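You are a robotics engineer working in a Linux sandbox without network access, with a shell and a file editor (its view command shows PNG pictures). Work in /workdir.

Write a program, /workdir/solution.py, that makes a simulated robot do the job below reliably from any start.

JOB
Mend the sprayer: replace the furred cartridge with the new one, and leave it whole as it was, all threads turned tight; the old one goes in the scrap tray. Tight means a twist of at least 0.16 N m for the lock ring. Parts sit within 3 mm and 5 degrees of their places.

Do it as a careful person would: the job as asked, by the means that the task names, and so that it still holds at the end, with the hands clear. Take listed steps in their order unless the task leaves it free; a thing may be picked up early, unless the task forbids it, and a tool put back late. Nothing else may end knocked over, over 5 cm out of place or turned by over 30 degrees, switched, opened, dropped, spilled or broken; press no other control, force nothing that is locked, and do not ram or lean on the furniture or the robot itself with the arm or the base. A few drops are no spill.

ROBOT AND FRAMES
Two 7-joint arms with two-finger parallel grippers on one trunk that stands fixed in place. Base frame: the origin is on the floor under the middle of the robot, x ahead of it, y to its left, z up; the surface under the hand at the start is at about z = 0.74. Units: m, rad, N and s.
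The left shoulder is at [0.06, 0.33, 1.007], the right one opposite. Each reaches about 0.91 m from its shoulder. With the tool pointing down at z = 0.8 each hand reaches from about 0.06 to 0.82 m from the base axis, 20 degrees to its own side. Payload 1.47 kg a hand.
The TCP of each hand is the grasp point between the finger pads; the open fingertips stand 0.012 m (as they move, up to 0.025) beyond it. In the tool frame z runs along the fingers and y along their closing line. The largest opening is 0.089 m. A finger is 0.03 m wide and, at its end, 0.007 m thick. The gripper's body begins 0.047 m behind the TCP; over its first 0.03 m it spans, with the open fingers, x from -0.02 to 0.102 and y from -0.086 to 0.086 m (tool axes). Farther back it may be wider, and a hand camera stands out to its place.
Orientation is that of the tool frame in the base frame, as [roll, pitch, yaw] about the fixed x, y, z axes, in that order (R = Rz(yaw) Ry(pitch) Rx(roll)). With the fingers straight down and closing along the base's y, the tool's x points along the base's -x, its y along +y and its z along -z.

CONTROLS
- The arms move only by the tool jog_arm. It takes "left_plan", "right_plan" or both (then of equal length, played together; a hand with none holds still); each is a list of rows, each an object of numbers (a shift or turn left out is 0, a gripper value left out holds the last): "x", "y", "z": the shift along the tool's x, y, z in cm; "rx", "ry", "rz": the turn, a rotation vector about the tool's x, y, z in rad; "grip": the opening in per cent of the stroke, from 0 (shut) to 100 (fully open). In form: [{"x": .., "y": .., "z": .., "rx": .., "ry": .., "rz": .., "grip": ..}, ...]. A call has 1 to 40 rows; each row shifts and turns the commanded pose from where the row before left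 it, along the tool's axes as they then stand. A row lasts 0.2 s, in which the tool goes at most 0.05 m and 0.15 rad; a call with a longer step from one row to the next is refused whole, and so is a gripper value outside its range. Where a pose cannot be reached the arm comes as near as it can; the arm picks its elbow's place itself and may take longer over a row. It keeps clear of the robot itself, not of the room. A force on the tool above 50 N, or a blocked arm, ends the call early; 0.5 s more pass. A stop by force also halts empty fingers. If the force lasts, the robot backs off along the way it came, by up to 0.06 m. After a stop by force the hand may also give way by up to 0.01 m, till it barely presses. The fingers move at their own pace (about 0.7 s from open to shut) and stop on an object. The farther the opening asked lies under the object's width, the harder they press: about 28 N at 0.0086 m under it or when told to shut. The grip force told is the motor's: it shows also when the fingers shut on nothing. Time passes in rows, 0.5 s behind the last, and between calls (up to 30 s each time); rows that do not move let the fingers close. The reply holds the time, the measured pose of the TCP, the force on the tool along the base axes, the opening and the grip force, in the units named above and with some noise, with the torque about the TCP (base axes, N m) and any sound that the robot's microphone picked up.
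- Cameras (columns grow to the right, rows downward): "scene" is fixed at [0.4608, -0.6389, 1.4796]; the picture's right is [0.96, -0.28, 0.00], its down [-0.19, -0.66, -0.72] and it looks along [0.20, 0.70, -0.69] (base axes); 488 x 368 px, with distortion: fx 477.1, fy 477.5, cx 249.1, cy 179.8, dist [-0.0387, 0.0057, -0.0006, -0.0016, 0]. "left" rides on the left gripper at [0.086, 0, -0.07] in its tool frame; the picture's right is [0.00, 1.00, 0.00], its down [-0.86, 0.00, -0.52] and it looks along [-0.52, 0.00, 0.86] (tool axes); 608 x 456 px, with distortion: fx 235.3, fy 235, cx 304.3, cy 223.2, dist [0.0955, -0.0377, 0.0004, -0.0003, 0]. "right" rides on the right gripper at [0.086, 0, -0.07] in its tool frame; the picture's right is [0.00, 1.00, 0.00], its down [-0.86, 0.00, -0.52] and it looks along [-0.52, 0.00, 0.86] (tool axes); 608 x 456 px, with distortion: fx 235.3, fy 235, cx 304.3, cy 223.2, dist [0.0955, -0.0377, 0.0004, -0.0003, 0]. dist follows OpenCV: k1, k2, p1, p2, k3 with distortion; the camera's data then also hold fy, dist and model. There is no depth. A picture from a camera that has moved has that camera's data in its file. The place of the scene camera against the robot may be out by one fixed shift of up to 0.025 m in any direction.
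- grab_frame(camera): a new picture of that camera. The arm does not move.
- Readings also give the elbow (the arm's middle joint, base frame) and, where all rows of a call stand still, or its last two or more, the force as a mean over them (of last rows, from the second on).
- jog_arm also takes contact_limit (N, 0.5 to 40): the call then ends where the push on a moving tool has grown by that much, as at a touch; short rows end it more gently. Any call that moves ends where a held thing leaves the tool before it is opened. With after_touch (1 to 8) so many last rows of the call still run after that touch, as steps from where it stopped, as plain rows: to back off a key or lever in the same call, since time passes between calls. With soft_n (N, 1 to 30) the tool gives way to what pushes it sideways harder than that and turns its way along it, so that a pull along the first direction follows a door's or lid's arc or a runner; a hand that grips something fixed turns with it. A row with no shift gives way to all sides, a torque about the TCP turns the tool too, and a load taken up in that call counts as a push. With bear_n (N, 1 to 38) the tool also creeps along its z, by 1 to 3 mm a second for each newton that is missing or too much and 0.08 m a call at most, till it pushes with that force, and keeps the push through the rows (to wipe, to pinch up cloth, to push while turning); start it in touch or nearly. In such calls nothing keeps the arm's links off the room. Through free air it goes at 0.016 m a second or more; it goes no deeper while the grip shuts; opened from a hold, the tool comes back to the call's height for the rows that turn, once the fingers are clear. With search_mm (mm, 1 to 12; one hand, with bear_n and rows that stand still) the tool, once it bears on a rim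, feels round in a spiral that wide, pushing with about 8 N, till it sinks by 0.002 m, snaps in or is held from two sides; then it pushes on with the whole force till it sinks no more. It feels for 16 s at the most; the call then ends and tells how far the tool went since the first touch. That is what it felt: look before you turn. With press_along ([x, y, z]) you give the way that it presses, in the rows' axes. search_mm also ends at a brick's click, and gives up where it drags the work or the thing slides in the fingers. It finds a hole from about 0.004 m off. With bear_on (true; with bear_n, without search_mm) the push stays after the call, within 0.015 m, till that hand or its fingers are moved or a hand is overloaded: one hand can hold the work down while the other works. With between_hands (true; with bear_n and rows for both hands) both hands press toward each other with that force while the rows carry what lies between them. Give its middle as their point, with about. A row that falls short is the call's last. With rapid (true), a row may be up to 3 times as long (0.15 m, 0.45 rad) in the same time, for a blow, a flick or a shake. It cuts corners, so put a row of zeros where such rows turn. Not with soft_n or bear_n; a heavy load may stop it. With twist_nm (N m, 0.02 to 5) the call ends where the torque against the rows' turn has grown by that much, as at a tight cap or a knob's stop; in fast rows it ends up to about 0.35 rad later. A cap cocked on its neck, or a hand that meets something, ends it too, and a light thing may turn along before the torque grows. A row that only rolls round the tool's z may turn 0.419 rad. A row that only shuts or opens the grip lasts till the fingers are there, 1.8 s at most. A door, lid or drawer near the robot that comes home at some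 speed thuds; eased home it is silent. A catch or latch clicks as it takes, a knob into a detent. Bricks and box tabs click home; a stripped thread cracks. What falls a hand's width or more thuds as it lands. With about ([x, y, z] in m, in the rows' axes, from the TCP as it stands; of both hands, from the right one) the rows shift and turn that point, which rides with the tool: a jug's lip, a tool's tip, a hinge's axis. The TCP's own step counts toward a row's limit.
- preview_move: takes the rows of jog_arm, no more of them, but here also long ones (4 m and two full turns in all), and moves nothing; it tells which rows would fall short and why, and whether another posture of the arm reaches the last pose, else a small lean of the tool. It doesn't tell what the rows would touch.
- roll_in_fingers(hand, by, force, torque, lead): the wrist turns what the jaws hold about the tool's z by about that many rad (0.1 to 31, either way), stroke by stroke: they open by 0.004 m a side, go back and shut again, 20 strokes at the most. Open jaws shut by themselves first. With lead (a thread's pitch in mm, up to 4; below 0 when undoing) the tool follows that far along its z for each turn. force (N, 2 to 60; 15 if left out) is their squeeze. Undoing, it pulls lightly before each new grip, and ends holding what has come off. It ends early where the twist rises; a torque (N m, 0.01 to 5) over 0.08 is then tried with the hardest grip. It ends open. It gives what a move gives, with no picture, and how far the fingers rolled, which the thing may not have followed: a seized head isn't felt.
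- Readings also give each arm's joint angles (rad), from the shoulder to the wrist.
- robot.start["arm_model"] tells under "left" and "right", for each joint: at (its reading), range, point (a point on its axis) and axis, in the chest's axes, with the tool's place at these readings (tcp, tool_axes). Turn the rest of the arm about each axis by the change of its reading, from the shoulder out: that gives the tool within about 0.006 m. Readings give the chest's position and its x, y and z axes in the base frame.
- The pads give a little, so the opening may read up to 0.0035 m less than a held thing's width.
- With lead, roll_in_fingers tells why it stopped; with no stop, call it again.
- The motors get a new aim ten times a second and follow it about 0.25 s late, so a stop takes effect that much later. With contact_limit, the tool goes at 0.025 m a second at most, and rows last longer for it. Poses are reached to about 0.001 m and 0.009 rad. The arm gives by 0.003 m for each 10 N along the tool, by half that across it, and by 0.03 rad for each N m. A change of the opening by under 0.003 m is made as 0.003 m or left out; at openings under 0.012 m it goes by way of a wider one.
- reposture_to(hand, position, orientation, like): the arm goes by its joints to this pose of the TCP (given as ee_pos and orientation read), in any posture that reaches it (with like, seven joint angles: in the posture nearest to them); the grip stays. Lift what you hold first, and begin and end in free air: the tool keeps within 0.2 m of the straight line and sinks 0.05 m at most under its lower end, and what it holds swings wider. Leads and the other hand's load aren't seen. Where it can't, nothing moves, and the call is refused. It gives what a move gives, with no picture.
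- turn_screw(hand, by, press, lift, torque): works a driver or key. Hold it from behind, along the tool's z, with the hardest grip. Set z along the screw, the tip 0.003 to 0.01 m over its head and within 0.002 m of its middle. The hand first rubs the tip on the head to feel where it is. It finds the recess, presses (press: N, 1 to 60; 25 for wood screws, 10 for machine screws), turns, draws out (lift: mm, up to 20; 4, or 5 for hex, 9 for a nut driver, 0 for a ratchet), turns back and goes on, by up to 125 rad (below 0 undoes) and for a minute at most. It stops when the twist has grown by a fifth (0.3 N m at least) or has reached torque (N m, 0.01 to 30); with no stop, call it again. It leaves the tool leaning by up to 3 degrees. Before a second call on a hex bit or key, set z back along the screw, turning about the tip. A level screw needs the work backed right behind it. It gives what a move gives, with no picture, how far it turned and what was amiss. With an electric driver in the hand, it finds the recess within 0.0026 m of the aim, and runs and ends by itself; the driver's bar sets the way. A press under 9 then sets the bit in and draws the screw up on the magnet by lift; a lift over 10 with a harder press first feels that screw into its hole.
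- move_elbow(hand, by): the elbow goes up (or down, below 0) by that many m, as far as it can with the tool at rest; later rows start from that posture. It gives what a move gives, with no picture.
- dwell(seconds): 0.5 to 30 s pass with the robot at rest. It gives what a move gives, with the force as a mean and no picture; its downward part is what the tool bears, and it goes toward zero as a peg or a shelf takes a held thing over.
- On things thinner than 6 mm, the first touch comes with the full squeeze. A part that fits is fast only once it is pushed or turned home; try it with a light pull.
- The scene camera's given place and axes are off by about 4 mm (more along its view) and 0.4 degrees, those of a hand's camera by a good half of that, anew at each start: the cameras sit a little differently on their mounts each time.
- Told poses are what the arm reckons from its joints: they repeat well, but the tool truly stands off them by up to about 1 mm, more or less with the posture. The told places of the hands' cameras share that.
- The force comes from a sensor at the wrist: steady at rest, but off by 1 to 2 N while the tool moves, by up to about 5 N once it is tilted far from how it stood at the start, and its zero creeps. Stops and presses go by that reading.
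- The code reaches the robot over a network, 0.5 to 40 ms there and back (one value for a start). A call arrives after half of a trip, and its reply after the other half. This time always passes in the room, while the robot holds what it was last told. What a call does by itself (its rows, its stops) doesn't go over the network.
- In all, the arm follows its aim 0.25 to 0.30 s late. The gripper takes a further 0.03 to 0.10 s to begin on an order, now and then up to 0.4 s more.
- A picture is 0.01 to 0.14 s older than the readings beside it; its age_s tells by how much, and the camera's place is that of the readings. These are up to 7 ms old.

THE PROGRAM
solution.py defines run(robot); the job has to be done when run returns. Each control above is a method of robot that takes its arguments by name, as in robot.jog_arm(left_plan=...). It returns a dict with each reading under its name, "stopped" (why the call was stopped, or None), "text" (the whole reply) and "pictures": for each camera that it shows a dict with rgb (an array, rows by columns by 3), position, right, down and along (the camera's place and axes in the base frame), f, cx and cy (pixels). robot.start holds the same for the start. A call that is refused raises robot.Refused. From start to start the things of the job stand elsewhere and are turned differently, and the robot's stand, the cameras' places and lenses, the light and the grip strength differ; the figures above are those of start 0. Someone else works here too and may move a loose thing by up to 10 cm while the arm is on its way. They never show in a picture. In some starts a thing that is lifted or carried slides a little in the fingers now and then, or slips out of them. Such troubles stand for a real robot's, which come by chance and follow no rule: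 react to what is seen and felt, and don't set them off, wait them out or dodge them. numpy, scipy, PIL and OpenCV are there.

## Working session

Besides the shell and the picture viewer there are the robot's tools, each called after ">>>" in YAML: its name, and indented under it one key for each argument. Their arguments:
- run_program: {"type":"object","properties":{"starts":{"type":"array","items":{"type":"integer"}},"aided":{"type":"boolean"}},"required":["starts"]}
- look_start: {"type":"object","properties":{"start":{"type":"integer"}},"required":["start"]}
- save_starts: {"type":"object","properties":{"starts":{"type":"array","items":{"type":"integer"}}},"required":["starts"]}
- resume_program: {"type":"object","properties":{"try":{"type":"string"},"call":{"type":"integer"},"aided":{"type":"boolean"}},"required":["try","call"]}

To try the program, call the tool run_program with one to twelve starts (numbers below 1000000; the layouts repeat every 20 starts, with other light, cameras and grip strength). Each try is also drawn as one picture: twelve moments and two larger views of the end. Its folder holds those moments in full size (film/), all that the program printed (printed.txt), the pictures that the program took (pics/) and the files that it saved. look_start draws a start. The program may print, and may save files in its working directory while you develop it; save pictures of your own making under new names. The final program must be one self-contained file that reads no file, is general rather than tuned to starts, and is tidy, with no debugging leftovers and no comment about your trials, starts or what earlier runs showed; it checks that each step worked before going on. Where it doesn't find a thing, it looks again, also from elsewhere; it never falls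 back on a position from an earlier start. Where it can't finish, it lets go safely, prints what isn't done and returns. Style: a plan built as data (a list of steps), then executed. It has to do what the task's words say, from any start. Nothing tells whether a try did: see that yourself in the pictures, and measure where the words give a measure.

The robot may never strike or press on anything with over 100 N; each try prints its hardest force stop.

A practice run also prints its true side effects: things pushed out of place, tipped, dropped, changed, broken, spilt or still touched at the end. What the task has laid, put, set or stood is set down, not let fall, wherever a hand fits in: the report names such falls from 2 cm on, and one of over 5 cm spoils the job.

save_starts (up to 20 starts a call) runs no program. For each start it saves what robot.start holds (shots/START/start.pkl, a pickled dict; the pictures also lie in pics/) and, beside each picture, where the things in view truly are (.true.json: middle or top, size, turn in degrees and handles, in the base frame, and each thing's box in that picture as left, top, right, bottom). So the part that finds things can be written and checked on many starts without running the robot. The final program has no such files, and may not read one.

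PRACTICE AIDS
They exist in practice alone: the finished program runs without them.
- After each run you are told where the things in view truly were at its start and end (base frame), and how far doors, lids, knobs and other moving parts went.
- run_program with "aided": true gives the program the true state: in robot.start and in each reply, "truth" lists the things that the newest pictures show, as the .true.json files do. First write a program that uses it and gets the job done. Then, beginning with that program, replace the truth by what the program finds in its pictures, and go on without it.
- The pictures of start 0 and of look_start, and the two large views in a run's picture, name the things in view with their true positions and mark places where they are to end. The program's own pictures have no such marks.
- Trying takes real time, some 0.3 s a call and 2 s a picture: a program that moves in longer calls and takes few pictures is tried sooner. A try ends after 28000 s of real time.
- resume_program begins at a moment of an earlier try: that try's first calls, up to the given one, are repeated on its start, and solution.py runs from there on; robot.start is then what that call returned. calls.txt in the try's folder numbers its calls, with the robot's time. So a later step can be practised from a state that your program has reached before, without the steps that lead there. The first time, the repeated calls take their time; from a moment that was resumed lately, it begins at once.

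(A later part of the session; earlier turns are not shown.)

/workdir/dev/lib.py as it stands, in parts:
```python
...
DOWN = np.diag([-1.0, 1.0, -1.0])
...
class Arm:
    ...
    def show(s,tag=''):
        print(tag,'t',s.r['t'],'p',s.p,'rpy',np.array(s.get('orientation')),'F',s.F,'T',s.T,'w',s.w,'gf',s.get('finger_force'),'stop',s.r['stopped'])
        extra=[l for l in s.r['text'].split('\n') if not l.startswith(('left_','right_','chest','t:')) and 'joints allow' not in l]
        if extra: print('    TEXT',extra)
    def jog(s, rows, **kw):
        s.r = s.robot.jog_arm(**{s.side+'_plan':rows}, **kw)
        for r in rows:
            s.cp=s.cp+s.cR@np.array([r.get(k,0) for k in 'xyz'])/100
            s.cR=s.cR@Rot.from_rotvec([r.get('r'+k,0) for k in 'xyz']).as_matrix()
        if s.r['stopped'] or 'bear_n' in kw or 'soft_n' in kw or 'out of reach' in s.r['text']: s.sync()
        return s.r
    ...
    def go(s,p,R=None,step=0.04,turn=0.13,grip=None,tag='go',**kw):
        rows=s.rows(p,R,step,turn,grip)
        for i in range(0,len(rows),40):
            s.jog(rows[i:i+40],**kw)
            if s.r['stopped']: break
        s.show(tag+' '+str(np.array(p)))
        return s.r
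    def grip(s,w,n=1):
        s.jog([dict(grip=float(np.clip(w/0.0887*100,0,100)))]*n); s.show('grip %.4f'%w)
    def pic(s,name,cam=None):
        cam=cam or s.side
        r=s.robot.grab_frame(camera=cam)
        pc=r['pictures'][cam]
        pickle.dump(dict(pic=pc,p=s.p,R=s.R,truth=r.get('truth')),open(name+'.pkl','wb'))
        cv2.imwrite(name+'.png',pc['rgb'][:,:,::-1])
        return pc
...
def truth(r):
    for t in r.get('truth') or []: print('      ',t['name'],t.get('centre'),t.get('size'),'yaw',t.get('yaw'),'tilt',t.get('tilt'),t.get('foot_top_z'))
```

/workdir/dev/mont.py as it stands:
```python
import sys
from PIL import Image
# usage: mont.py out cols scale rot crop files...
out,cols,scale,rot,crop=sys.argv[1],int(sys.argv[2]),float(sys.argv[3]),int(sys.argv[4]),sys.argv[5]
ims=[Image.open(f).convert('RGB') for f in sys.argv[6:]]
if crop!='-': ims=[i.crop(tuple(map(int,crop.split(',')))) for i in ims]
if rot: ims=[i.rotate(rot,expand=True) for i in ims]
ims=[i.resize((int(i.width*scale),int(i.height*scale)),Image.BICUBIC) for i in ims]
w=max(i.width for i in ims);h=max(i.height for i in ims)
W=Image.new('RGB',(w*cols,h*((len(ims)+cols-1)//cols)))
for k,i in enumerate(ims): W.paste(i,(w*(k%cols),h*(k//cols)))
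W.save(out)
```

>>> run_program:
  starts: [0]
  aided: true

```text
start 0: the program ran to its end; ended at 36 s after 47 calls; force stops 0; side effects: spray bumper is still touched; picture: runs/003_start0/film.png
truly, at the start (base frame, m): new cartridge middle [0.518, 0.165, 0.764], turned -97.0 degrees; spray rose middle [0.62, 0.03, 0.84], turned -90.0 degrees; lock ring middle [0.62, 0.03, 0.827], turned -90.0 degrees; rubber bumper middle [0.62, 0.03, 0.84], turned -90.0 degrees; spray scrap top [0.64, -0.21, 0.744], turned -90.0 degrees; white parts tray middle [0.593, 0.236, 0.746], turned -97.0 degrees; scrap tray middle [0.64, -0.21, 0.755], turned -90.0 degrees
truly, at the end (base frame, m): new cartridge middle [0.518, 0.165, 0.764], turned -97.0 degrees; spray rose middle [0.62, 0.03, 0.84], turned -90.0 degrees; lock ring middle [0.62, 0.03, 0.827], turned -90.0 degrees; rubber bumper middle [0.621, 0.03, 0.889], turned -90.0 degrees; spray scrap top [0.64, -0.21, 0.744], turned -90.0 degrees; scrap tray middle [0.64, -0.21, 0.755], turned -90.0 degrees; white parts tray middle [0.593, 0.236, 0.746], turned -97.0 degrees; sprayer leaflet middle [0.916, -0.109, 0.873], turned -85.0 degrees
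gf 18.1 stop None
go [0.62  0.03  0.856] t 27.1 p [0.6197 0.0298 0.8562] rpy [3.142 0.    3.141] F [-0.5  0.  -0.7] T [ 0.   -0.07  0.  ] w 0.0588 gf 18.1 stop None
    TEXT ['heard: pop']
go [0.62  0.03  0.858] t 27.9 p [0.6201 0.0302 0.8586] rpy [ 3.142  0.    -3.14 ] F [-0.1 -0.1 -0.4] T [ 0.01 -0.02  0.  ] w 0.0588 gf 18.4 stop None
go [0.62 0.03 0.86] t 28.7 p [0.6203 0.0302 0.8606] rpy [3.142 0.    3.141] F [-0.1  0.   0. ] T [ 0.   -0.02  0.  ] w 0.0588 gf 17.9 stop None
go [0.62  0.03  0.862] t 29.4 p [0.6202 0.0302 0.8629] rpy [3.142 0.    3.141] F [ 0.   0.  -0.4] T [-0.01 -0.01  0.  ] w 0.0588 gf 18.5 stop None
go [0.62  0.03  0.864] t 30.2 p [0.62   0.0301 0.8646] rpy [3.142 0.002 3.141] F [-0.1 -0.1 -0.4] T [ 0.02 -0.02  0.  ] w 0.0588 gf 18.4 stop None
go [0.62  0.03  0.866] t 31.0 p [0.62   0.0303 0.8661] rpy [3.142 0.    3.141] F [ 0.1  0.  -0.3] T [0. 0. 0.] w 0.0588 gf 18.4 stop None
go [0.62  0.03  0.868] t 31.7 p [0.6198 0.0293 0.8686] rpy [3.142 0.002 3.141] F [ 0.2 -0.2 -0.1] T [0.03 0.03 0.  ] w 0.0588 gf 18.2 stop None
go [0.62 0.03 0.87] t 32.5 p [0.6199 0.0295 0.8708] rpy [3.142 0.002 3.141] F [-0.1 -0.1 -0.1] T [ 0.01 -0.02  0.  ] w 0.0588 gf 18.1 stop None
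go [0.62  0.03  0.872] t 33.3 p [0.6199 0.0298 0.872 ] rpy [3.142 0.    3.141] F [-0.1 -0.1  0.1] T [ 0.01 -0.02  0.  ] w 0.0588 gf 18.0 stop None
go [0.62  0.03  0.874] t 34.0 p [0.62   0.0297 0.8747] rpy [3.142 0.    3.141] F [-0.2 -0.1 -0.4] T [ 0.01 -0.02  0.  ] w 0.0588 gf 17.8 stop None
go [0.62  0.03  0.876] t 34.8 p [0.6196 0.0295 0.8762] rpy [3.142 0.    3.141] F [ 0.  -0.2  0. ] T [0.03 0.   0.01] w 0.0588 gf 18.1 stop None
go [0.62 0.03 0.9 ] t 35.6 p [0.6204 0.0302 0.9004] rpy [ 3.14  0.   -3.14] F [ 0.1 -0.4 -0.2] T [0.07 0.01 0.01] w 0.0588 gf 18.0 stop None
       new cartridge [0.518, 0.165, 0.764] [0.018, 0.018, 0.04] yaw -97.0 tilt 0 [0.744, 0.784]
       spray rose [0.62, 0.03, 0.84] [0.041, 0.041, 0.02] yaw -90.0 tilt 0 [0.83, 0.85]
       lock ring [0.62, 0.03, 0.827] [0.056, 0.056, 0.037] yaw -90.0 tilt 0 [0.808, 0.845]
       rubber bumper [0.621, 0.03, 0.889] [0.059, 0.059, 0.024] yaw -90.0 tilt 0 [0.877, 0.901]
       spray scrap None [0.124, 0.104] yaw -90.0 tilt None None
       scrap tray [0.64, -0.21, 0.755] [0.13, 0.11, 0.03] yaw -90.0 tilt 0 [0.74, 0.77]
       white parts tray [0.593, 0.236, 0.746] [0.26, 0.24, 0.013] yaw -97.0 tilt 0 [0.74, 0.753]
       sprayer leaflet [0.916, -0.109, 0.873] [0.42, 0.193, 0.265] yaw -85.0 tilt 0 [0.74, 1.005]
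```

```bash
cd /workdir; R=runs/003_start0; head -30 $R/printed.txt | cut -c1-170; python3 dev/mont.py pics/v.png 3 2 180 154,110,454,400 $R/p0.png $R/p1.png $R/p2.png $R/q0.png $R/q1.png $R/q2.png
```

```text
go [ 0.535  -0.0771  0.9024] t 2.8 p [ 0.5347 -0.0773  0.9022] rpy [ 3.14   0.85  -2.245] F [-0.7  2.   1.3] T [-0.29  0.   -0.2 ] w 0.0887 gf 0.1 stop None
go [0.62 0.03 0.92] t 4.7 p [0.6206 0.0295 0.9204] rpy [3.138 0.    3.142] F [0.3 0.  0. ] T [-0.01  0.02 -0.01] w 0.0887 gf 0.0 stop None
go [0.6203 0.03   0.92  ] t 5.5 p [0.6196 0.0296 0.9201] rpy [3.142 0.    3.141] F [-0.3  0.3 -0.1] T [-0.05 -0.05  0.  ] w 0.0887 gf 0.1 stop None
go [0.6206 0.03   0.92  ] t 6.3 p [0.6209 0.0295 0.9202] rpy [ 3.142  0.    -3.14 ] F [-0.4  0.  -0.1] T [ 0.01 -0.06  0.  ] w 0.0887 gf 0.2 stop None
go [0.6209 0.03   0.92  ] t 7.0 p [0.6208 0.0293 0.9201] rpy [3.142 0.    3.141] F [-0.5 -0.3 -0.2] T [ 0.04 -0.08  0.  ] w 0.0887 gf 0.1 stop None
go [0.6212 0.03   0.92  ] t 7.8 p [0.6211 0.0305 0.9203] rpy [3.142 0.    3.141] F [-0.3 -0.3  0.2] T [ 0.04 -0.04  0.  ] w 0.0887 gf 0.2 stop None
go [0.6215 0.03   0.92  ] t 8.6 p [0.621  0.0303 0.9204] rpy [3.142 0.    3.141] F [-0.4 -0.2  0.2] T [ 0.03 -0.07  0.  ] w 0.0887 gf 0.0 stop None
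go [0.6218 0.03   0.92  ] t 9.3 p [0.6222 0.0302 0.9203] rpy [ 3.142  0.    -3.14 ] F [-0.1 -0.1  0. ] T [ 0.01 -0.02  0.  ] w 0.0887 gf 0.1 stop None
go [0.6215 0.03   0.92  ] t 10.1 p [0.6222 0.0301 0.9204] rpy [3.142 0.    3.141] F [-0.1  0.   0.2] T [-0.01 -0.03  0.  ] w 0.0887 gf 0.2 stop None
go [0.6212 0.03   0.92  ] t 10.9 p [0.6208 0.0302 0.9203] rpy [3.142 0.    3.141] F [0.  0.  0.1] T [ 0.01 -0.01  0.  ] w 0.0887 gf 0.0 stop None
go [0.6209 0.03   0.92  ] t 11.7 p [0.6208 0.0299 0.9203] rpy [3.142 0.    3.141] F [-0.2  0.1  0.1] T [-0.01 -0.03  0.  ] w 0.0887 gf 0.0 stop None
go [0.6206 0.03   0.92  ] t 12.4 p [0.6208 0.03   0.9202] rpy [3.142 0.    3.141] F [ 0.  -0.1  0. ] T [0.02 0.   0.  ] w 0.0887 gf 0.0 stop None
go [0.6203 0.03   0.92  ] t 13.2 p [0.62   0.0302 0.9203] rpy [3.142 0.    3.141] F [ 0.3 -0.3  0. ] T [0.04 0.04 0.  ] w 0.0887 gf 0.1 stop None
go [0.62 0.03 0.92] t 13.9 p [0.6201 0.0303 0.9204] rpy [3.142 0.    3.141] F [ 0.  -0.3  0. ] T [0.04 0.   0.  ] w 0.0887 gf 0.1 stop None
go [0.62   0.0303 0.92  ] t 14.7 p [0.6201 0.0303 0.9203] rpy [3.142 0.    3.141] F [ 0.1 -0.3  0. ] T [0.05 0.   0.  ] w 0.0887 gf 0.1 stop None
go [0.62   0.0306 0.92  ] t 15.5 p [0.6201 0.0303 0.9203] rpy [3.142 0.    3.141] F [ 0.1 -0.3  0. ] T [0.05 0.01 0.  ] w 0.0887 gf 0.1 stop None
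go [0.62   0.0309 0.92  ] t 16.3 p [0.6201 0.0303 0.9203] rpy [3.142 0.    3.141] F [ 0.1 -0.2  0.1] T [0.03 0.01 0.  ] w 0.0887 gf 0.1 stop None
go [0.62   0.0312 0.92  ] t 17.0 p [0.6204 0.0314 0.9202] rpy [ 3.142  0.    -3.14 ] F [ 0.2 -0.2  0. ] T [0.03 0.03 0.  ] w 0.0887 gf 0.1 stop None
go [0.62   0.0309 0.92  ] t 17.8 p [0.6203 0.0313 0.9203] rpy [3.142 0.    3.141] F [ 0.1 -0.2 -0.1] T [0.03 0.01 0.  ] w 0.0887 gf 0.0 stop None
go [0.62   0.0306 0.92  ] t 18.6 p [0.6198 0.0301 0.9205] rpy [3.142 0.    3.141] F [-0.2 -0.1  0. ] T [ 0.02 -0.03  0.  ] w 0.0887 gf 0.0 stop None
go [0.62   0.0303 0.92  ] t 19.3 p [0.6198 0.0302 0.9204] rpy [3.142 0.    3.141] F [-0.2 -0.1  0. ] T [ 0.02 -0.04  0.  ] w 0.0887 gf 0.0 stop None
go [0.62 0.03 0.92] t 20.1 p [0.6199 0.0302 0.9205] rpy [3.142 0.    3.141] F [-0.2 -0.2  0. ] T [ 0.02 -0.03  0.  ] w 0.0887 gf 0.2 stop None
go [0.62  0.03  0.852] t 21.2 p [0.6197 0.0297 0.8524] rpy [ 3.142  0.    -3.14 ] F [-0.1  0.  -0.5] T [ 0.01 -0.02  0.01] w 0.0887 gf 0.0 stop None
grip 0.0650 t 22.5 p [0.6197 0.0298 0.8521] rpy [3.142 0.    3.141] F [-0.1  0.  -0.3] T [ 0.   -0.02  0.  ] w 0.0649 gf 0.1 stop None
grip 0.0600 t 23.2 p [0.6198 0.0298 0.8521] rpy [3.142 0.    3.141] F [ 0.  -0.2 -0.2] T [ 0.03 -0.01  0.01] w 0.0598 gf 0.1 stop None
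grip 0.0560 t 24.6 p [0.6198 0.0301 0.8523] rpy [3.142 0.    3.141] F [-0.3  0.8  0.2] T [ 0.03 -0.03  0.01] w 0.0588 gf 7.3 stop None
grip 0.0520 t 25.5 p [0.6198 0.0301 0.8524] rpy [ 3.14  0.   -3.14] F [-0.1  0.2  0. ] T [ 0.03 -0.02  0.01] w 0.0588 gf 18.0 stop None
go [0.62  0.03  0.854] t 26.4 p [0.6198 0.0301 0.8524] rpy [ 3.14  0.   -3.14] F [ 1.3 -0.4 -4. ] T [-0.02 -0.08  0.01] w 0.0588 gf 18.1 stop None
go [0.62  0.03  0.856] t 27.1 p [0.6197 0.0298 0.8562] rpy [3.142 0.    3.141] F [-0.5  0.  -0.7] T [ 0.   -0.07  0.  ] w 0.0588 gf 18.1 stop None
    TEXT ['heard: pop']
```

View /workdir/pics/v.png

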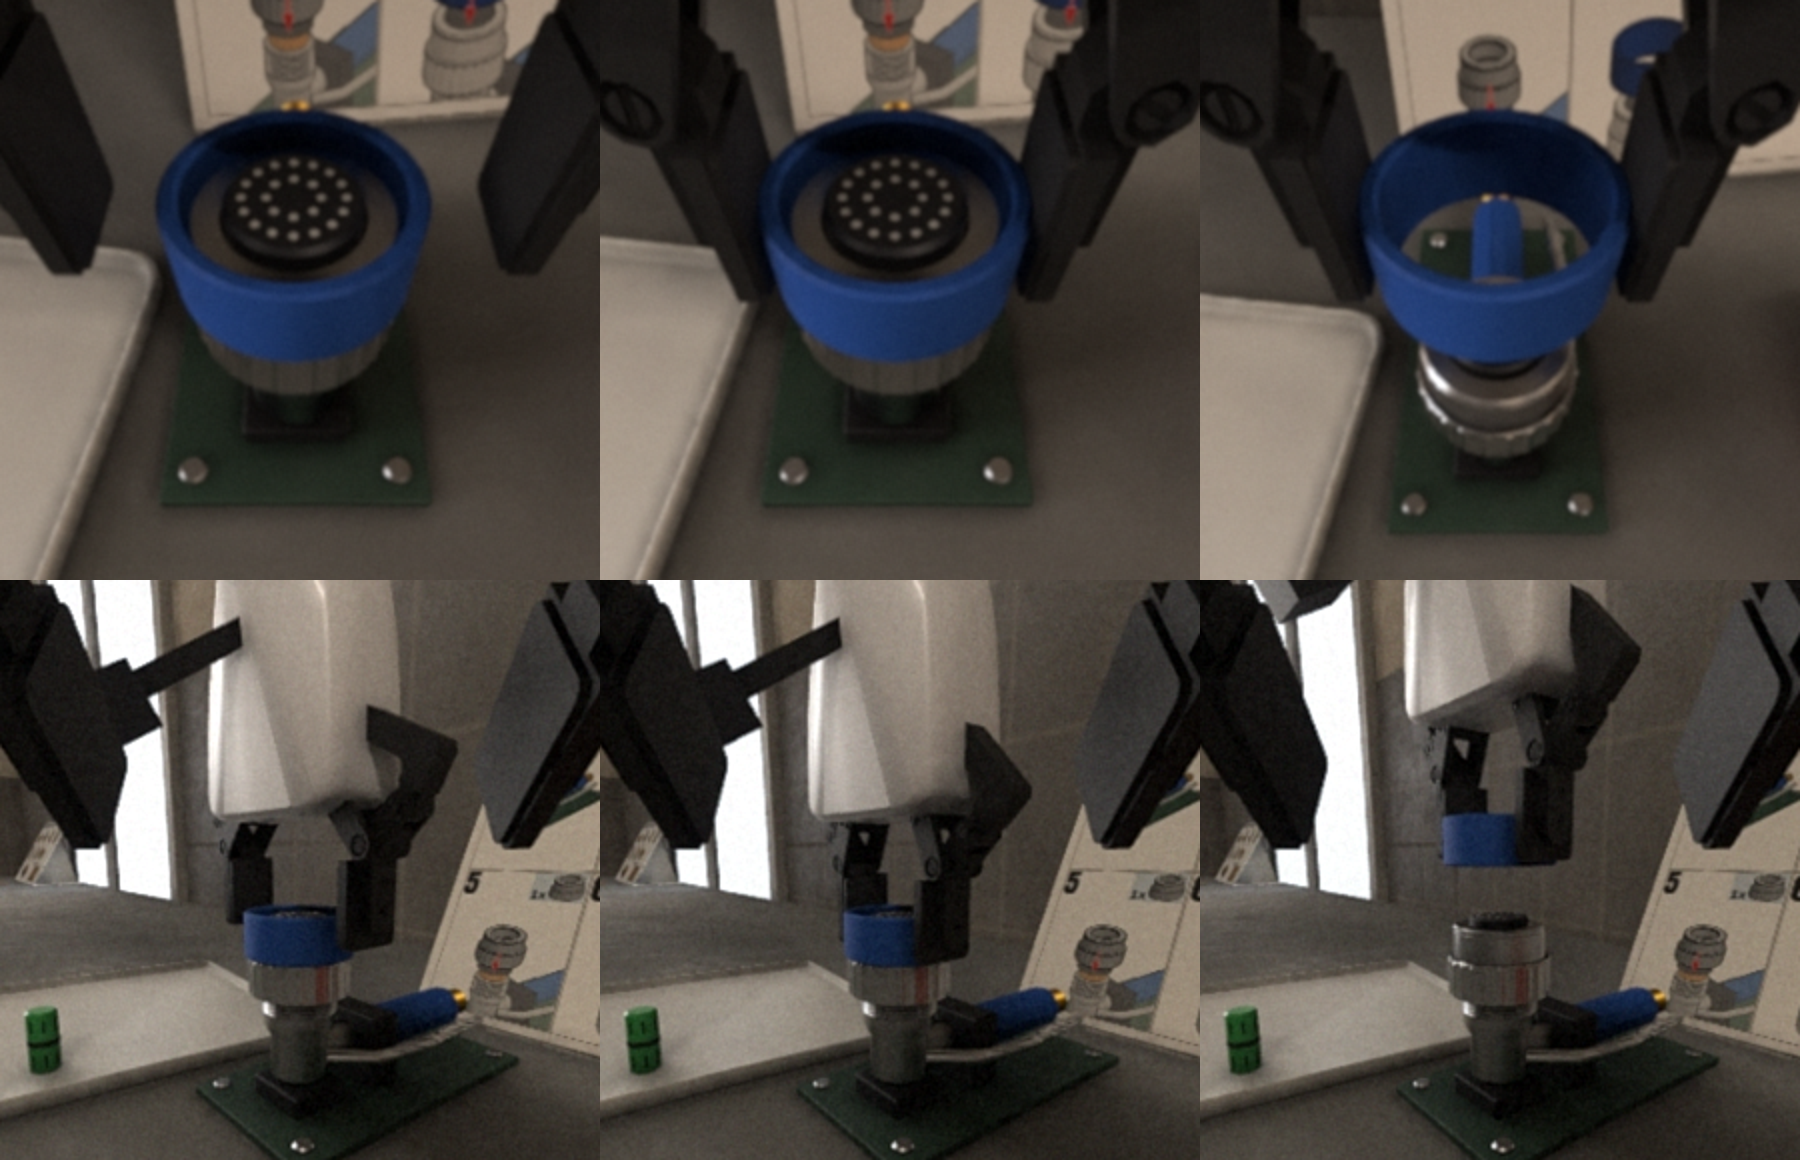

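```bash
cd /workdir; cat > dev/e3.py <<'E'
def run(robot):
    A=Arm(robot,'left'); B=Arm(robot,'right')
    S=np.array([0.62,0.03,0.0]); Z=np.array([0,0,1.0])
    P=np.array([0.64,0.30,0])
    A.go(P+Z*0.90); A.go(P+Z*0.778)
    A.go(P+Z*0.760,step=0.002,contact_limit=3)
    A.grip(0.075); A.go(P+Z*0.90); A.pic('p0')
    A.go(S+Z*0.90); A.pic('p1'); A.go(S+Z*0.833)
    A.grip(0.0); A.pic('p2'); B.pic('q2')
    for k in range(8):
        A.jog([dict(rz=-0.02)]); A.show('t')
    for k in range(5):
        A.jog([dict(rz=-0.15)]); A.show('t')
    truth(robot.grab_frame(camera='right'))
    A.grip(0.07); A.go(S+Z*0.833,DOWN)
    for k in range(6):
        A.r=robot.roll_in_fingers(hand='left',by=-6.28,force=30,lead=-2); A.show('roll')
        truth(robot.grab_frame(camera='right'))
        if 'come off' in A.r['text'] or 'came off' in A.r['text'] or A.w<0.057: break
    B.pic('q3')
E
cat dev/lib.py dev/e3.py > solution.py; tail -3 runs/003_start0/calls.txt
```

```text
45 35.6 s grab_frame
46 35.6 s grab_frame
47 35.7 s grab_frame
```

>>> resume_program:
  try: "runs/003_start0"
  call: 47
  aided: true

```text
start 0: the program ran to its end; ended at 150 s after 35 calls; force stops 0; side effects: spray lock is still touched; picture: runs/004_start0/film.png
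truly, at the start (base frame, m): new cartridge middle [0.518, 0.165, 0.764], turned -97.0 degrees; spray rose middle [0.62, 0.03, 0.84], turned -90.0 degrees; lock ring middle [0.62, 0.03, 0.827], turned -90.0 degrees; rubber bumper middle [0.62, 0.03, 0.84], turned -90.0 degrees; spray scrap top [0.64, -0.21, 0.744], turned -90.0 degrees; white parts tray middle [0.593, 0.236, 0.746], turned -97.0 degrees; scrap tray middle [0.64, -0.21, 0.755], turned -90.0 degrees
truly, at the end (base frame, m): new cartridge middle [0.518, 0.165, 0.764], turned -97.0 degrees; spray rose middle [0.62, 0.03, 0.84], turned -90.0 degrees; lock ring middle [0.62, 0.03, 0.837], turned -66.0 degrees; rubber bumper middle [0.639, 0.299, 0.756], turned -90.0 degrees; spray scrap top [0.64, -0.21, 0.744], turned -90.0 degrees; scrap tray middle [0.64, -0.21, 0.755], turned -90.0 degrees; white parts tray middle [0.593, 0.236, 0.746], turned -97.0 degrees; sprayer leaflet middle [0.916, -0.109, 0.873], turned -85.0 degrees
[0.62, 0.03, 0.84] [0.041, 0.041, 0.02] yaw -90.0 tilt 0 [0.83, 0.85]
       lock ring [0.62, 0.03, 0.829] [0.056, 0.056, 0.037] yaw -38.0 tilt 0 [0.811, 0.848]
       rubber bumper [0.639, 0.299, 0.756] [0.059, 0.059, 0.024] yaw -90.0 tilt 0 [0.744, 0.768]
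       spray scrap None [0.124, 0.104] yaw -90.0 tilt None None
       white parts tray [0.593, 0.236, 0.746] [0.26, 0.24, 0.013] yaw -97.0 tilt 0 [0.74, 0.753]
       scrap tray [0.64, -0.21, 0.755] [0.13, 0.11, 0.03] yaw -90.0 tilt 0 [0.74, 0.77]
       sprayer leaflet [0.916, -0.109, 0.873] [0.42, 0.193, 0.265] yaw -85.0 tilt 0 [0.74, 1.005]
roll t 126.7 p [0.6204 0.0301 0.8379] rpy [-3.131  0.004 -0.007] F [0.2 0.  0.2] T [-0.01  0.02  0.  ] w 0.0697 gf 0.0 stop None
    TEXT ['fingers rolled: -6.283', 'strokes: 4']
       new cartridge [0.518, 0.165, 0.764] [0.018, 0.018, 0.04] yaw -97.0 tilt 0 [0.744, 0.784]
       spray rose [0.62, 0.03, 0.84] [0.041, 0.041, 0.02] yaw -90.0 tilt 0 [0.83, 0.85]
       lock ring [0.62, 0.03, 0.831] [0.056, 0.056, 0.037] yaw -37.0 tilt 0 [0.813, 0.85]
       rubber bumper [0.639, 0.299, 0.756] [0.059, 0.059, 0.024] yaw -90.0 tilt 0 [0.744, 0.768]
       spray scrap None [0.124, 0.104] yaw -90.0 tilt None None
       white parts tray [0.593, 0.236, 0.746] [0.26, 0.24, 0.013] yaw -97.0 tilt 0 [0.74, 0.753]
       scrap tray [0.64, -0.21, 0.755] [0.13, 0.11, 0.03] yaw -90.0 tilt 0 [0.74, 0.77]
       sprayer leaflet [0.916, -0.109, 0.873] [0.42, 0.193, 0.265] yaw -85.0 tilt 0 [0.74, 1.005]
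roll t 149.7 p [0.6195 0.03   0.8433] rpy [ 3.134 -0.007  2.613] F [-0.1 -0.1 -0.6] T [ 0.03 -0.01  0.  ] w 0.0551 gf 27.5 stop it has come off its thread and is still held
    TEXT ['fingers rolled: -5.76', 'strokes: 3', 'stopped: it has come off its thread and is still held']
       new cartridge [0.518, 0.165, 0.764] [0.018, 0.018, 0.04] yaw -97.0 tilt 0 [0.744, 0.784]
       spray rose [0.62, 0.03, 0.84] [0.041, 0.041, 0.02] yaw -90.0 tilt 0 [0.83, 0.85]
       lock ring [0.62, 0.03, 0.837] [0.056, 0.056, 0.037] yaw -66.0 tilt 1 [0.818, 0.856]
       rubber bumper [0.639, 0.299, 0.756] [0.059, 0.059, 0.024] yaw -90.0 tilt 0 [0.744, 0.768]
       spray scrap None [0.124, 0.104] yaw -90.0 tilt None None
       scrap tray [0.64, -0.21, 0.755] [0.13, 0.11, 0.03] yaw -90.0 tilt 0 [0.74, 0.77]
       white parts tray [0.593, 0.236, 0.746] [0.26, 0.24, 0.013] yaw -97.0 tilt 0 [0.74, 0.753]
       sprayer leaflet [0.916, -0.109, 0.873] [0.42, 0.193, 0.265] yaw -85.0 tilt 0 [0.74, 1.005]
```

```bash
cd /workdir; R=runs/004_start0; grep -v -E "new cart|spray rose|bumper|scrap|tray|leaflet" $R/printed.txt | cut -c1-190; python3 dev/mont.py pics/v.png 3 2 180 154,110,454,400 $R/p0.png $R/p1.png $R/p2.png $R/q2.png $R/q3.png; tail -3 $R/calls.txt
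```

```text
go [0.64 0.3  0.9 ] t 38.5 p [0.6401 0.2987 0.8984] rpy [-3.142  0.    -3.141] F [-0.1  0.1  0.1] T [-0.01 -0.02  0.  ] w 0.0588 gf 18.1 stop None
go [0.64  0.3   0.778] t 39.8 p [0.6402 0.299  0.7774] rpy [ 3.142  0.004 -3.141] F [ 0.1 -0.1  0. ] T [0.02 0.   0.  ] w 0.0588 gf 18.3 stop None
go [0.64 0.3  0.76] t 41.7 p [0.6394 0.299  0.7679] rpy [ 3.142  0.002 -3.141] F [0.2 0.  0.1] T [0.   0.04 0.  ] w 0.0588 gf 17.7 stop stopped in row 7 (left hand): the force on the tool ch
    TEXT ["stopped in row 7 (left hand): the force on the tool changed by as much as was asked; the commanded pose now lies on the row's line, as far along as the tool got"]
grip 0.0750 t 43.4 p [0.6398 0.3002 0.7681] rpy [ 3.142  0.002 -3.14 ] F [0.2 0.2 0. ] T [-0.03  0.03  0.01] w 0.0751 gf 0.0 stop None
go [0.64 0.3  0.9 ] t 45.0 p [0.6398 0.3008 0.9003] rpy [ 3.142  0.002 -3.141] F [-0.1 -0.1  0.1] T [ 0.03 -0.01  0.  ] w 0.0751 gf 0.0 stop None
go [0.62 0.03 0.9 ] t 47.8 p [0.6199 0.0313 0.9001] rpy [-3.142  0.    -3.14 ] F [0.  0.1 0. ] T [-0.02  0.    0.  ] w 0.0751 gf 0.0 stop None
go [0.62  0.03  0.833] t 49.6 p [0.6193 0.03   0.834 ] rpy [-3.142  0.     3.141] F [ 0.2 -0.1  0. ] T [0.02 0.04 0.01] w 0.0751 gf 0.0 stop None
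grip 0.0000 t 51.3 p [0.6195 0.0299 0.8343] rpy [-3.142  0.002  3.141] F [-0.3  0.3  2.4] T [0.01 0.02 0.  ] w 0.0561 gf 28.1 stop None
t t 52.1 p [0.6195 0.0299 0.8343] rpy [-3.142  0.002 -3.133] F [-0.3  0.6  2.4] T [-0.01 -0.01 -0.29] w 0.0561 gf 27.7 stop None
t t 52.9 p [0.6195 0.0299 0.8343] rpy [-3.142  0.002 -3.114] F [-0.3  0.5  2.4] T [ 0.04 -0.01 -0.3 ] w 0.0561 gf 27.8 stop None
t t 53.7 p [0.6195 0.0299 0.8343] rpy [ 3.141  0.002 -3.094] F [-0.4  0.6  2.7] T [ 0.01 -0.03 -0.3 ] w 0.0561 gf 27.6 stop None
t t 54.5 p [0.6195 0.0299 0.8343] rpy [-3.142  0.002 -3.074] F [-0.2  0.2  2.7] T [ 0.06 -0.02 -0.3 ] w 0.0561 gf 27.7 stop None
t t 55.2 p [0.6195 0.0299 0.8343] rpy [ 3.141  0.002 -3.053] F [-0.5  0.2  2.8] T [ 0.05 -0.02 -0.3 ] w 0.0561 gf 27.6 stop None
t t 56.0 p [0.6195 0.0299 0.8343] rpy [-3.141  0.002 -3.032] F [-0.6  0.5  2.6] T [-0.02 -0.03 -0.3 ] w 0.0561 gf 28.0 stop None
t t 56.8 p [0.6195 0.0299 0.8344] rpy [-3.141  0.002 -3.011] F [-0.7  0.5  2.5] T [-0.02 -0.07 -0.29] w 0.0561 gf 27.8 stop None
t t 57.5 p [0.6195 0.0298 0.8344] rpy [ 3.141  0.002 -2.991] F [-0.5  0.3  2.5] T [ 0.   -0.05 -0.27] w 0.0561 gf 27.4 stop None
t t 58.3 p [0.6195 0.0298 0.8344] rpy [-3.142  0.002 -2.837] F [-0.3  0.1  2.6] T [ 0.03  0.01 -0.16] w 0.0561 gf 27.7 stop None
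t t 59.0 p [0.6195 0.0297 0.8345] rpy [ 3.141  0.002 -2.686] F [-0.4  0.   2.9] T [-0.02  0.04 -0.06] w 0.0561 gf 27.8 stop None
t t 59.8 p [0.6196 0.0297 0.8345] rpy [ 3.141  0.002 -2.532] F [-0.3 -0.2  3. ] T [ 0.07  0.03 -0.03] w 0.0561 gf 28.4 stop None
t t 60.6 p [0.6195 0.0299 0.8347] rpy [ 3.141  0.002 -2.388] F [-0.5 -0.6  2.6] T [ 0.   -0.03 -0.04] w 0.0561 gf 27.9 stop None
t t 61.4 p [0.6196 0.0299 0.8347] rpy [ 3.141  0.    -2.234] F [-0.5 -0.9  2.7] T [ 0.01 -0.01 -0.04] w 0.0561 gf 28.1 stop None
       lock ring [0.62, 0.03, 0.827] [0.056, 0.056, 0.037] yaw -38.0 tilt 0 [0.809, 0.846]
grip 0.0700 t 62.4 p [0.62   0.0308 0.8333] rpy [ 3.141  0.    -2.234] F [ 0.  -0.3  0.1] T [0.05 0.   0.  ] w 0.0704 gf 0.0 stop None
go [0.62  0.03  0.833] t 64.5 p [0.6195 0.03   0.8337] rpy [3.14  0.002 3.138] F [-0.3  0.   0.1] T [ 0.01 -0.06 -0.01] w 0.0704 gf 0.0 stop None
roll t 89.4 p [0.6202 0.0301 0.8357] rpy [-3.14   0.002 -0.004] F [-0.2 -0.2  0.3] T [ 0.03 -0.02  0.  ] w 0.07 gf 0.1 stop None
    TEXT ['fingers rolled: -6.283', 'strokes: 3']
       lock ring [0.62, 0.03, 0.829] [0.056, 0.056, 0.037] yaw -38.0 tilt 0 [0.811, 0.848]
roll t 126.7 p [0.6204 0.0301 0.8379] rpy [-3.131  0.004 -0.007] F [0.2 0.  0.2] T [-0.01  0.02  0.  ] w 0.0697 gf 0.0 stop None
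    TEXT ['fingers rolled: -6.283', 'strokes: 4']
       lock ring [0.62, 0.03, 0.831] [0.056, 0.056, 0.037] yaw -37.0 tilt 0 [0.813, 0.85]
roll t 149.7 p [0.6195 0.03   0.8433] rpy [ 3.134 -0.007  2.613] F [-0.1 -0.1 -0.6] T [ 0.03 -0.01  0.  ] w 0.0551 gf 27.5 stop it has come off its thread and is still held
    TEXT ['fingers rolled: -5.76', 'strokes: 3', 'stopped: it has come off its thread and is still held']
       lock ring [0.62, 0.03, 0.837] [0.056, 0.056, 0.037] yaw -66.0 tilt 1 [0.818, 0.856]
80 149.7 s roll_in_fingers
81 149.7 s grab_frame
82 149.8 s grab_frame
```

View /workdir/pics/v.png

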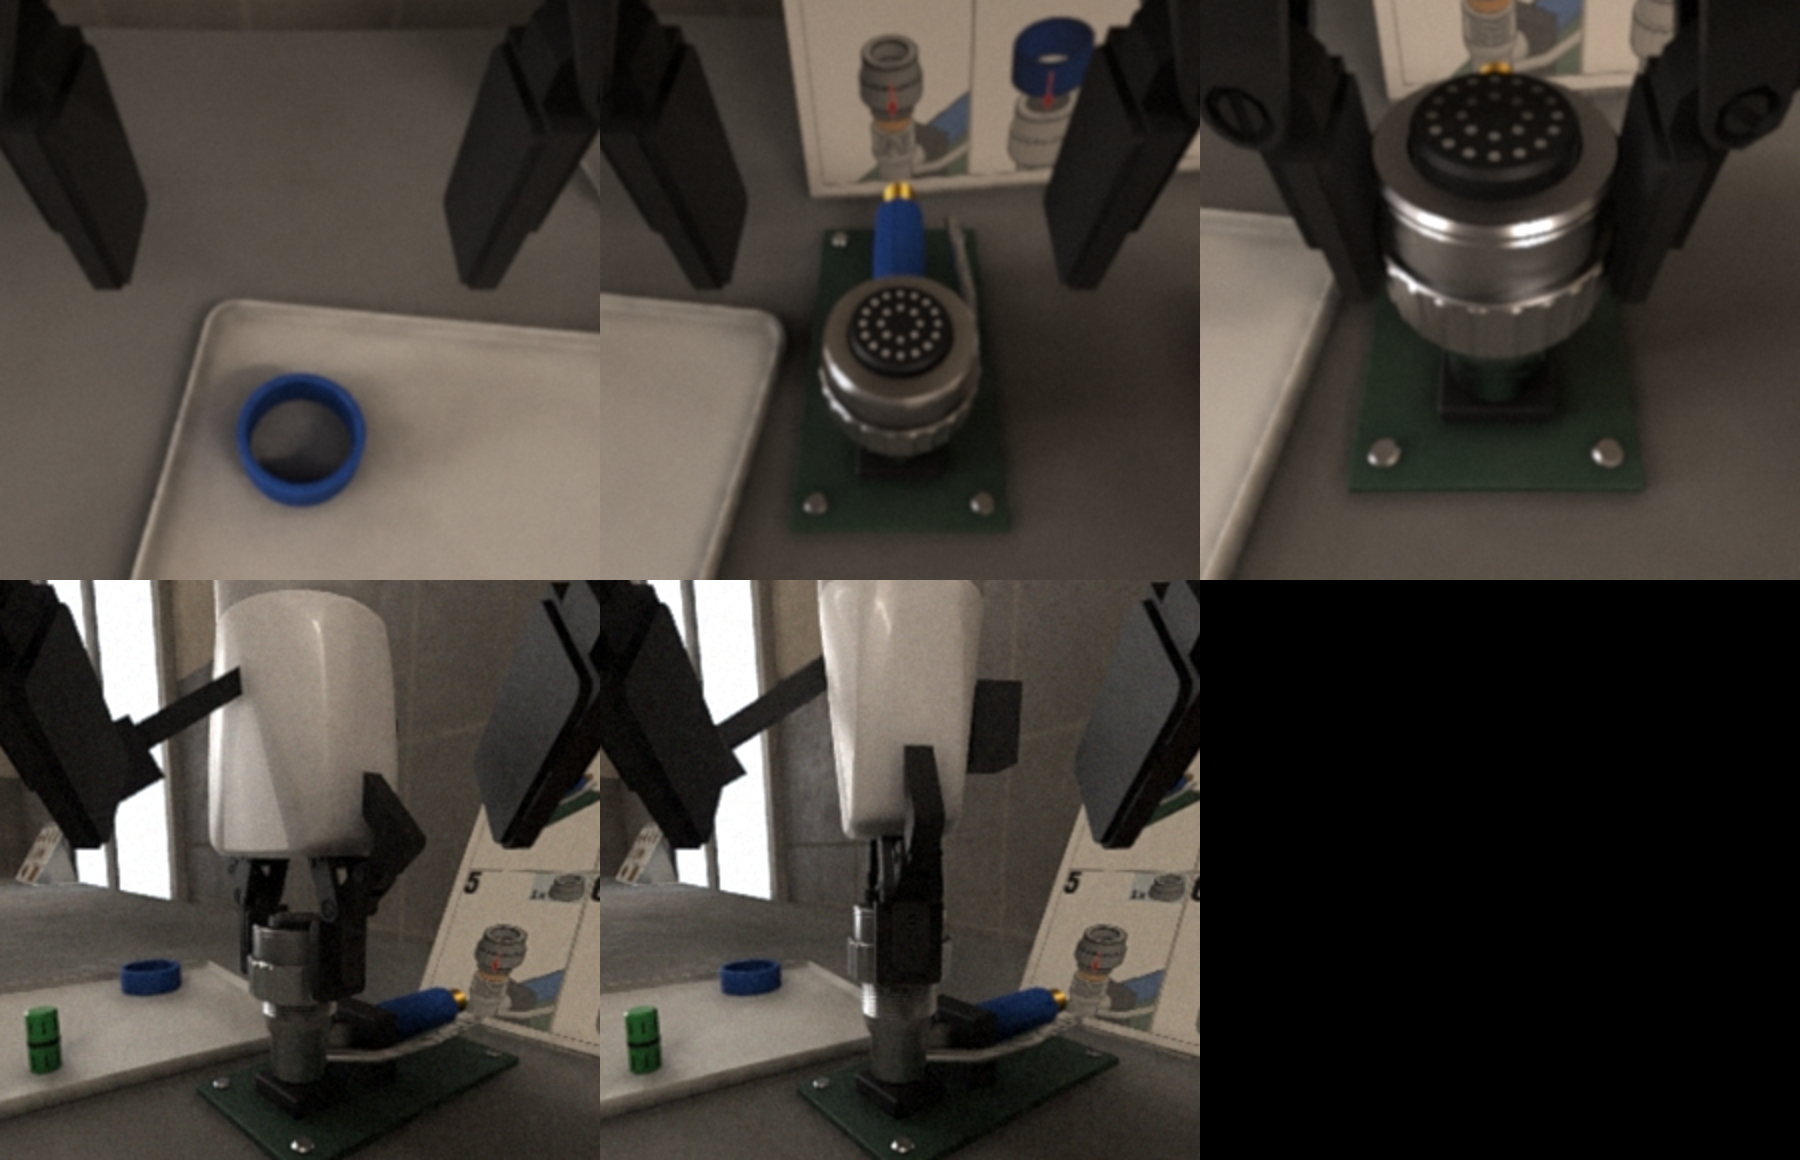

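```bash
cd /workdir; cat > dev/e4.py <<'E'
def run(robot):
    A=Arm(robot,'left'); B=Arm(robot,'right')
    S=np.array([0.62,0.03,0.0]); Z=np.array([0,0,1.0])
    def park(P,zl,w,n):
        A.go(P+Z*0.91); A.go(P+Z*(zl+0.008))
        A.go(P+Z*(zl-0.01),step=0.002,contact_limit=3)
        A.grip(w); A.go(P+Z*0.91); A.pic(n)
    A.go(S+Z*0.86,step=0.005);A.go(S+Z*0.91); A.go(S+Z*0.91,DOWN); A.pic('h0');B.pic('q0')
    park(np.array([0.56,0.31,0]),0.77,0.075,'k0')
    A.go(S+Z*0.91); A.pic('p1');  truth(robot.grab_frame(camera='right'))
    A.go(S+Z*0.856); A.pic('p2'); A.grip(0.045); A.grip(0.0); B.pic('q1')
    for k in range(6): A.go(A.cp+Z*0.002)
    A.go(S+Z*0.91); A.pic('h1');B.pic('q2'); truth(robot.grab_frame(camera='right'))
    park(np.array([0.655,0.21,0]),0.77,0.06,'k1')
    A.go(S+Z*0.91); A.pic('p3');
    A.go(S+Z*0.842); A.pic('p4'); A.grip(0.045); A.grip(0.0); B.pic('q3')
    for k in range(6): A.go(A.cp+Z*0.002)
    A.go(S+Z*0.91); A.pic('h2');B.pic('q4'); truth(robot.grab_frame(camera='right'))
E
cat dev/lib.py dev/e4.py > solution.py
```

```text
(no output)
```

>>> resume_program:
  try: "runs/004_start0"
  call: 82
  aided: true

```text
start 0: the program ran to its end; ended at 193 s after 52 calls; force stops 0; side effects: spray swirl is still touched; picture: runs/005_start0/film.png
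truly, at the start (base frame, m): new cartridge middle [0.518, 0.165, 0.764], turned -97.0 degrees; spray rose middle [0.62, 0.03, 0.84], turned -90.0 degrees; lock ring middle [0.62, 0.03, 0.827], turned -90.0 degrees; rubber bumper middle [0.62, 0.03, 0.84], turned -90.0 degrees; spray scrap top [0.64, -0.21, 0.744], turned -90.0 degrees; white parts tray middle [0.593, 0.236, 0.746], turned -97.0 degrees; scrap tray middle [0.64, -0.21, 0.755], turned -90.0 degrees
truly, at the end (base frame, m): new cartridge middle [0.518, 0.165, 0.764], turned -97.0 degrees; swirl ring middle [0.62, 0.031, 0.896], turned -90.0 degrees; spray rose middle [0.655, 0.21, 0.754], turned -90.0 degrees; lock ring middle [0.567, 0.311, 0.762], turned -37.0 degrees; rubber bumper middle [0.639, 0.299, 0.756], turned -90.0 degrees; furred cartridge middle [0.62, 0.03, 0.818], turned -90.0 degrees; spray scrap top [0.64, -0.21, 0.744], turned -90.0 degrees; scrap tray middle [0.64, -0.21, 0.755], turned -90.0 degrees; white parts tray middle [0.593, 0.236, 0.746], turned -97.0 degrees; sprayer leaflet middle [0.916, -0.109, 0.873], turned -85.0 degrees
gf 0.1 stop None
go [0.62 0.03 0.91] t 184.2 p [0.6209 0.0301 0.9097] rpy [ 3.138 -0.002  3.122] F [-0.3  0.   0. ] T [ 0.   -0.05  0.01] w 0.0598 gf 0.0 stop None
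go [0.62  0.03  0.842] t 185.2 p [0.6209 0.0295 0.8419] rpy [ 3.14  -0.002  3.12 ] F [-0.3 -0.3  0.2] T [ 0.03 -0.04  0.01] w 0.0598 gf 0.0 stop None
grip 0.0450 t 186.2 p [0.6208 0.0297 0.8418] rpy [ 3.14  -0.002  3.12 ] F [-0.1  0.   0.3] T [ 0.   -0.01  0.01] w 0.0449 gf 0.0 stop None
grip 0.0000 t 187.6 p [0.6208 0.0299 0.843 ] rpy [3.14 0.   3.12] F [-0.2 -0.6  2.3] T [0.06 0.01 0.  ] w 0.034 gf 27.7 stop None
go [0.62  0.03  0.844] t 188.3 p [0.6209 0.0298 0.8435] rpy [3.14 0.   3.12] F [-0.2 -0.4  0.4] T [ 0.05 -0.03  0.  ] w 0.034 gf 27.6 stop None
go [0.62  0.03  0.846] t 189.1 p [0.621  0.0299 0.8462] rpy [3.141 0.    3.12 ] F [-0.1 -0.1  0.3] T [ 0.01 -0.01  0.01] w 0.034 gf 27.6 stop None
go [0.62  0.03  0.848] t 189.9 p [0.6209 0.0298 0.8479] rpy [3.141 0.    3.12 ] F [-0.2  0.1  0.1] T [-0.02 -0.02  0.  ] w 0.034 gf 27.8 stop None
go [0.62 0.03 0.85] t 190.7 p [0.6209 0.0298 0.8499] rpy [3.141 0.    3.12 ] F [ 0.3 -0.4  0.1] T [0.06 0.05 0.  ] w 0.034 gf 27.6 stop None
go [0.62  0.03  0.852] t 191.4 p [0.6211 0.0298 0.8522] rpy [3.141 0.    3.12 ] F [ 0.2 -0.4  0.4] T [0.05 0.03 0.01] w 0.034 gf 27.6 stop None
go [0.62  0.03  0.854] t 192.2 p [0.6213 0.0299 0.8542] rpy [3.14 0.   3.12] F [ 0.2 -0.3  0.2] T [0.05 0.03 0.  ] w 0.034 gf 27.6 stop None
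go [0.62 0.03 0.91] t 193.2 p [0.621  0.0307 0.9102] rpy [3.14 0.   3.12] F [ 0.1 -0.3  0.4] T [0.04 0.02 0.  ] w 0.034 gf 28.0 stop None
       new cartridge [0.518, 0.165, 0.764] [0.018, 0.018, 0.04] yaw -97.0 tilt 0 [0.744, 0.784]
       swirl ring [0.62, 0.031, 0.896] [0.034, 0.034, 0.021] yaw -90.0 tilt 0 [0.885, 0.906]
       spray rose [0.655, 0.21, 0.754] [0.041, 0.041, 0.02] yaw -90.0 tilt 0 [0.744, 0.764]
       lock ring [0.567, 0.311, 0.762] [0.056, 0.056, 0.037] yaw -37.0 tilt 0 [0.744, 0.781]
       rubber bumper [0.639, 0.299, 0.756] [0.059, 0.059, 0.024] yaw -90.0 tilt 0 [0.744, 0.768]
       furred cartridge [0.62, 0.03, 0.818] [0.018, 0.018, 0.04] yaw -90.0 tilt 0 [0.798, 0.838]
       spray scrap None [0.124, 0.104] yaw -90.0 tilt None None
       scrap tray [0.64, -0.21, 0.755] [0.13, 0.11, 0.03] yaw -90.0 tilt 0 [0.74, 0.77]
       white parts tray [0.593, 0.236, 0.746] [0.26, 0.24, 0.013] yaw -97.0 tilt 0 [0.74, 0.753]
       sprayer leaflet [0.916, -0.109, 0.873] [0.42, 0.193, 0.265] yaw -85.0 tilt 0 [0.74, 1.005]
```

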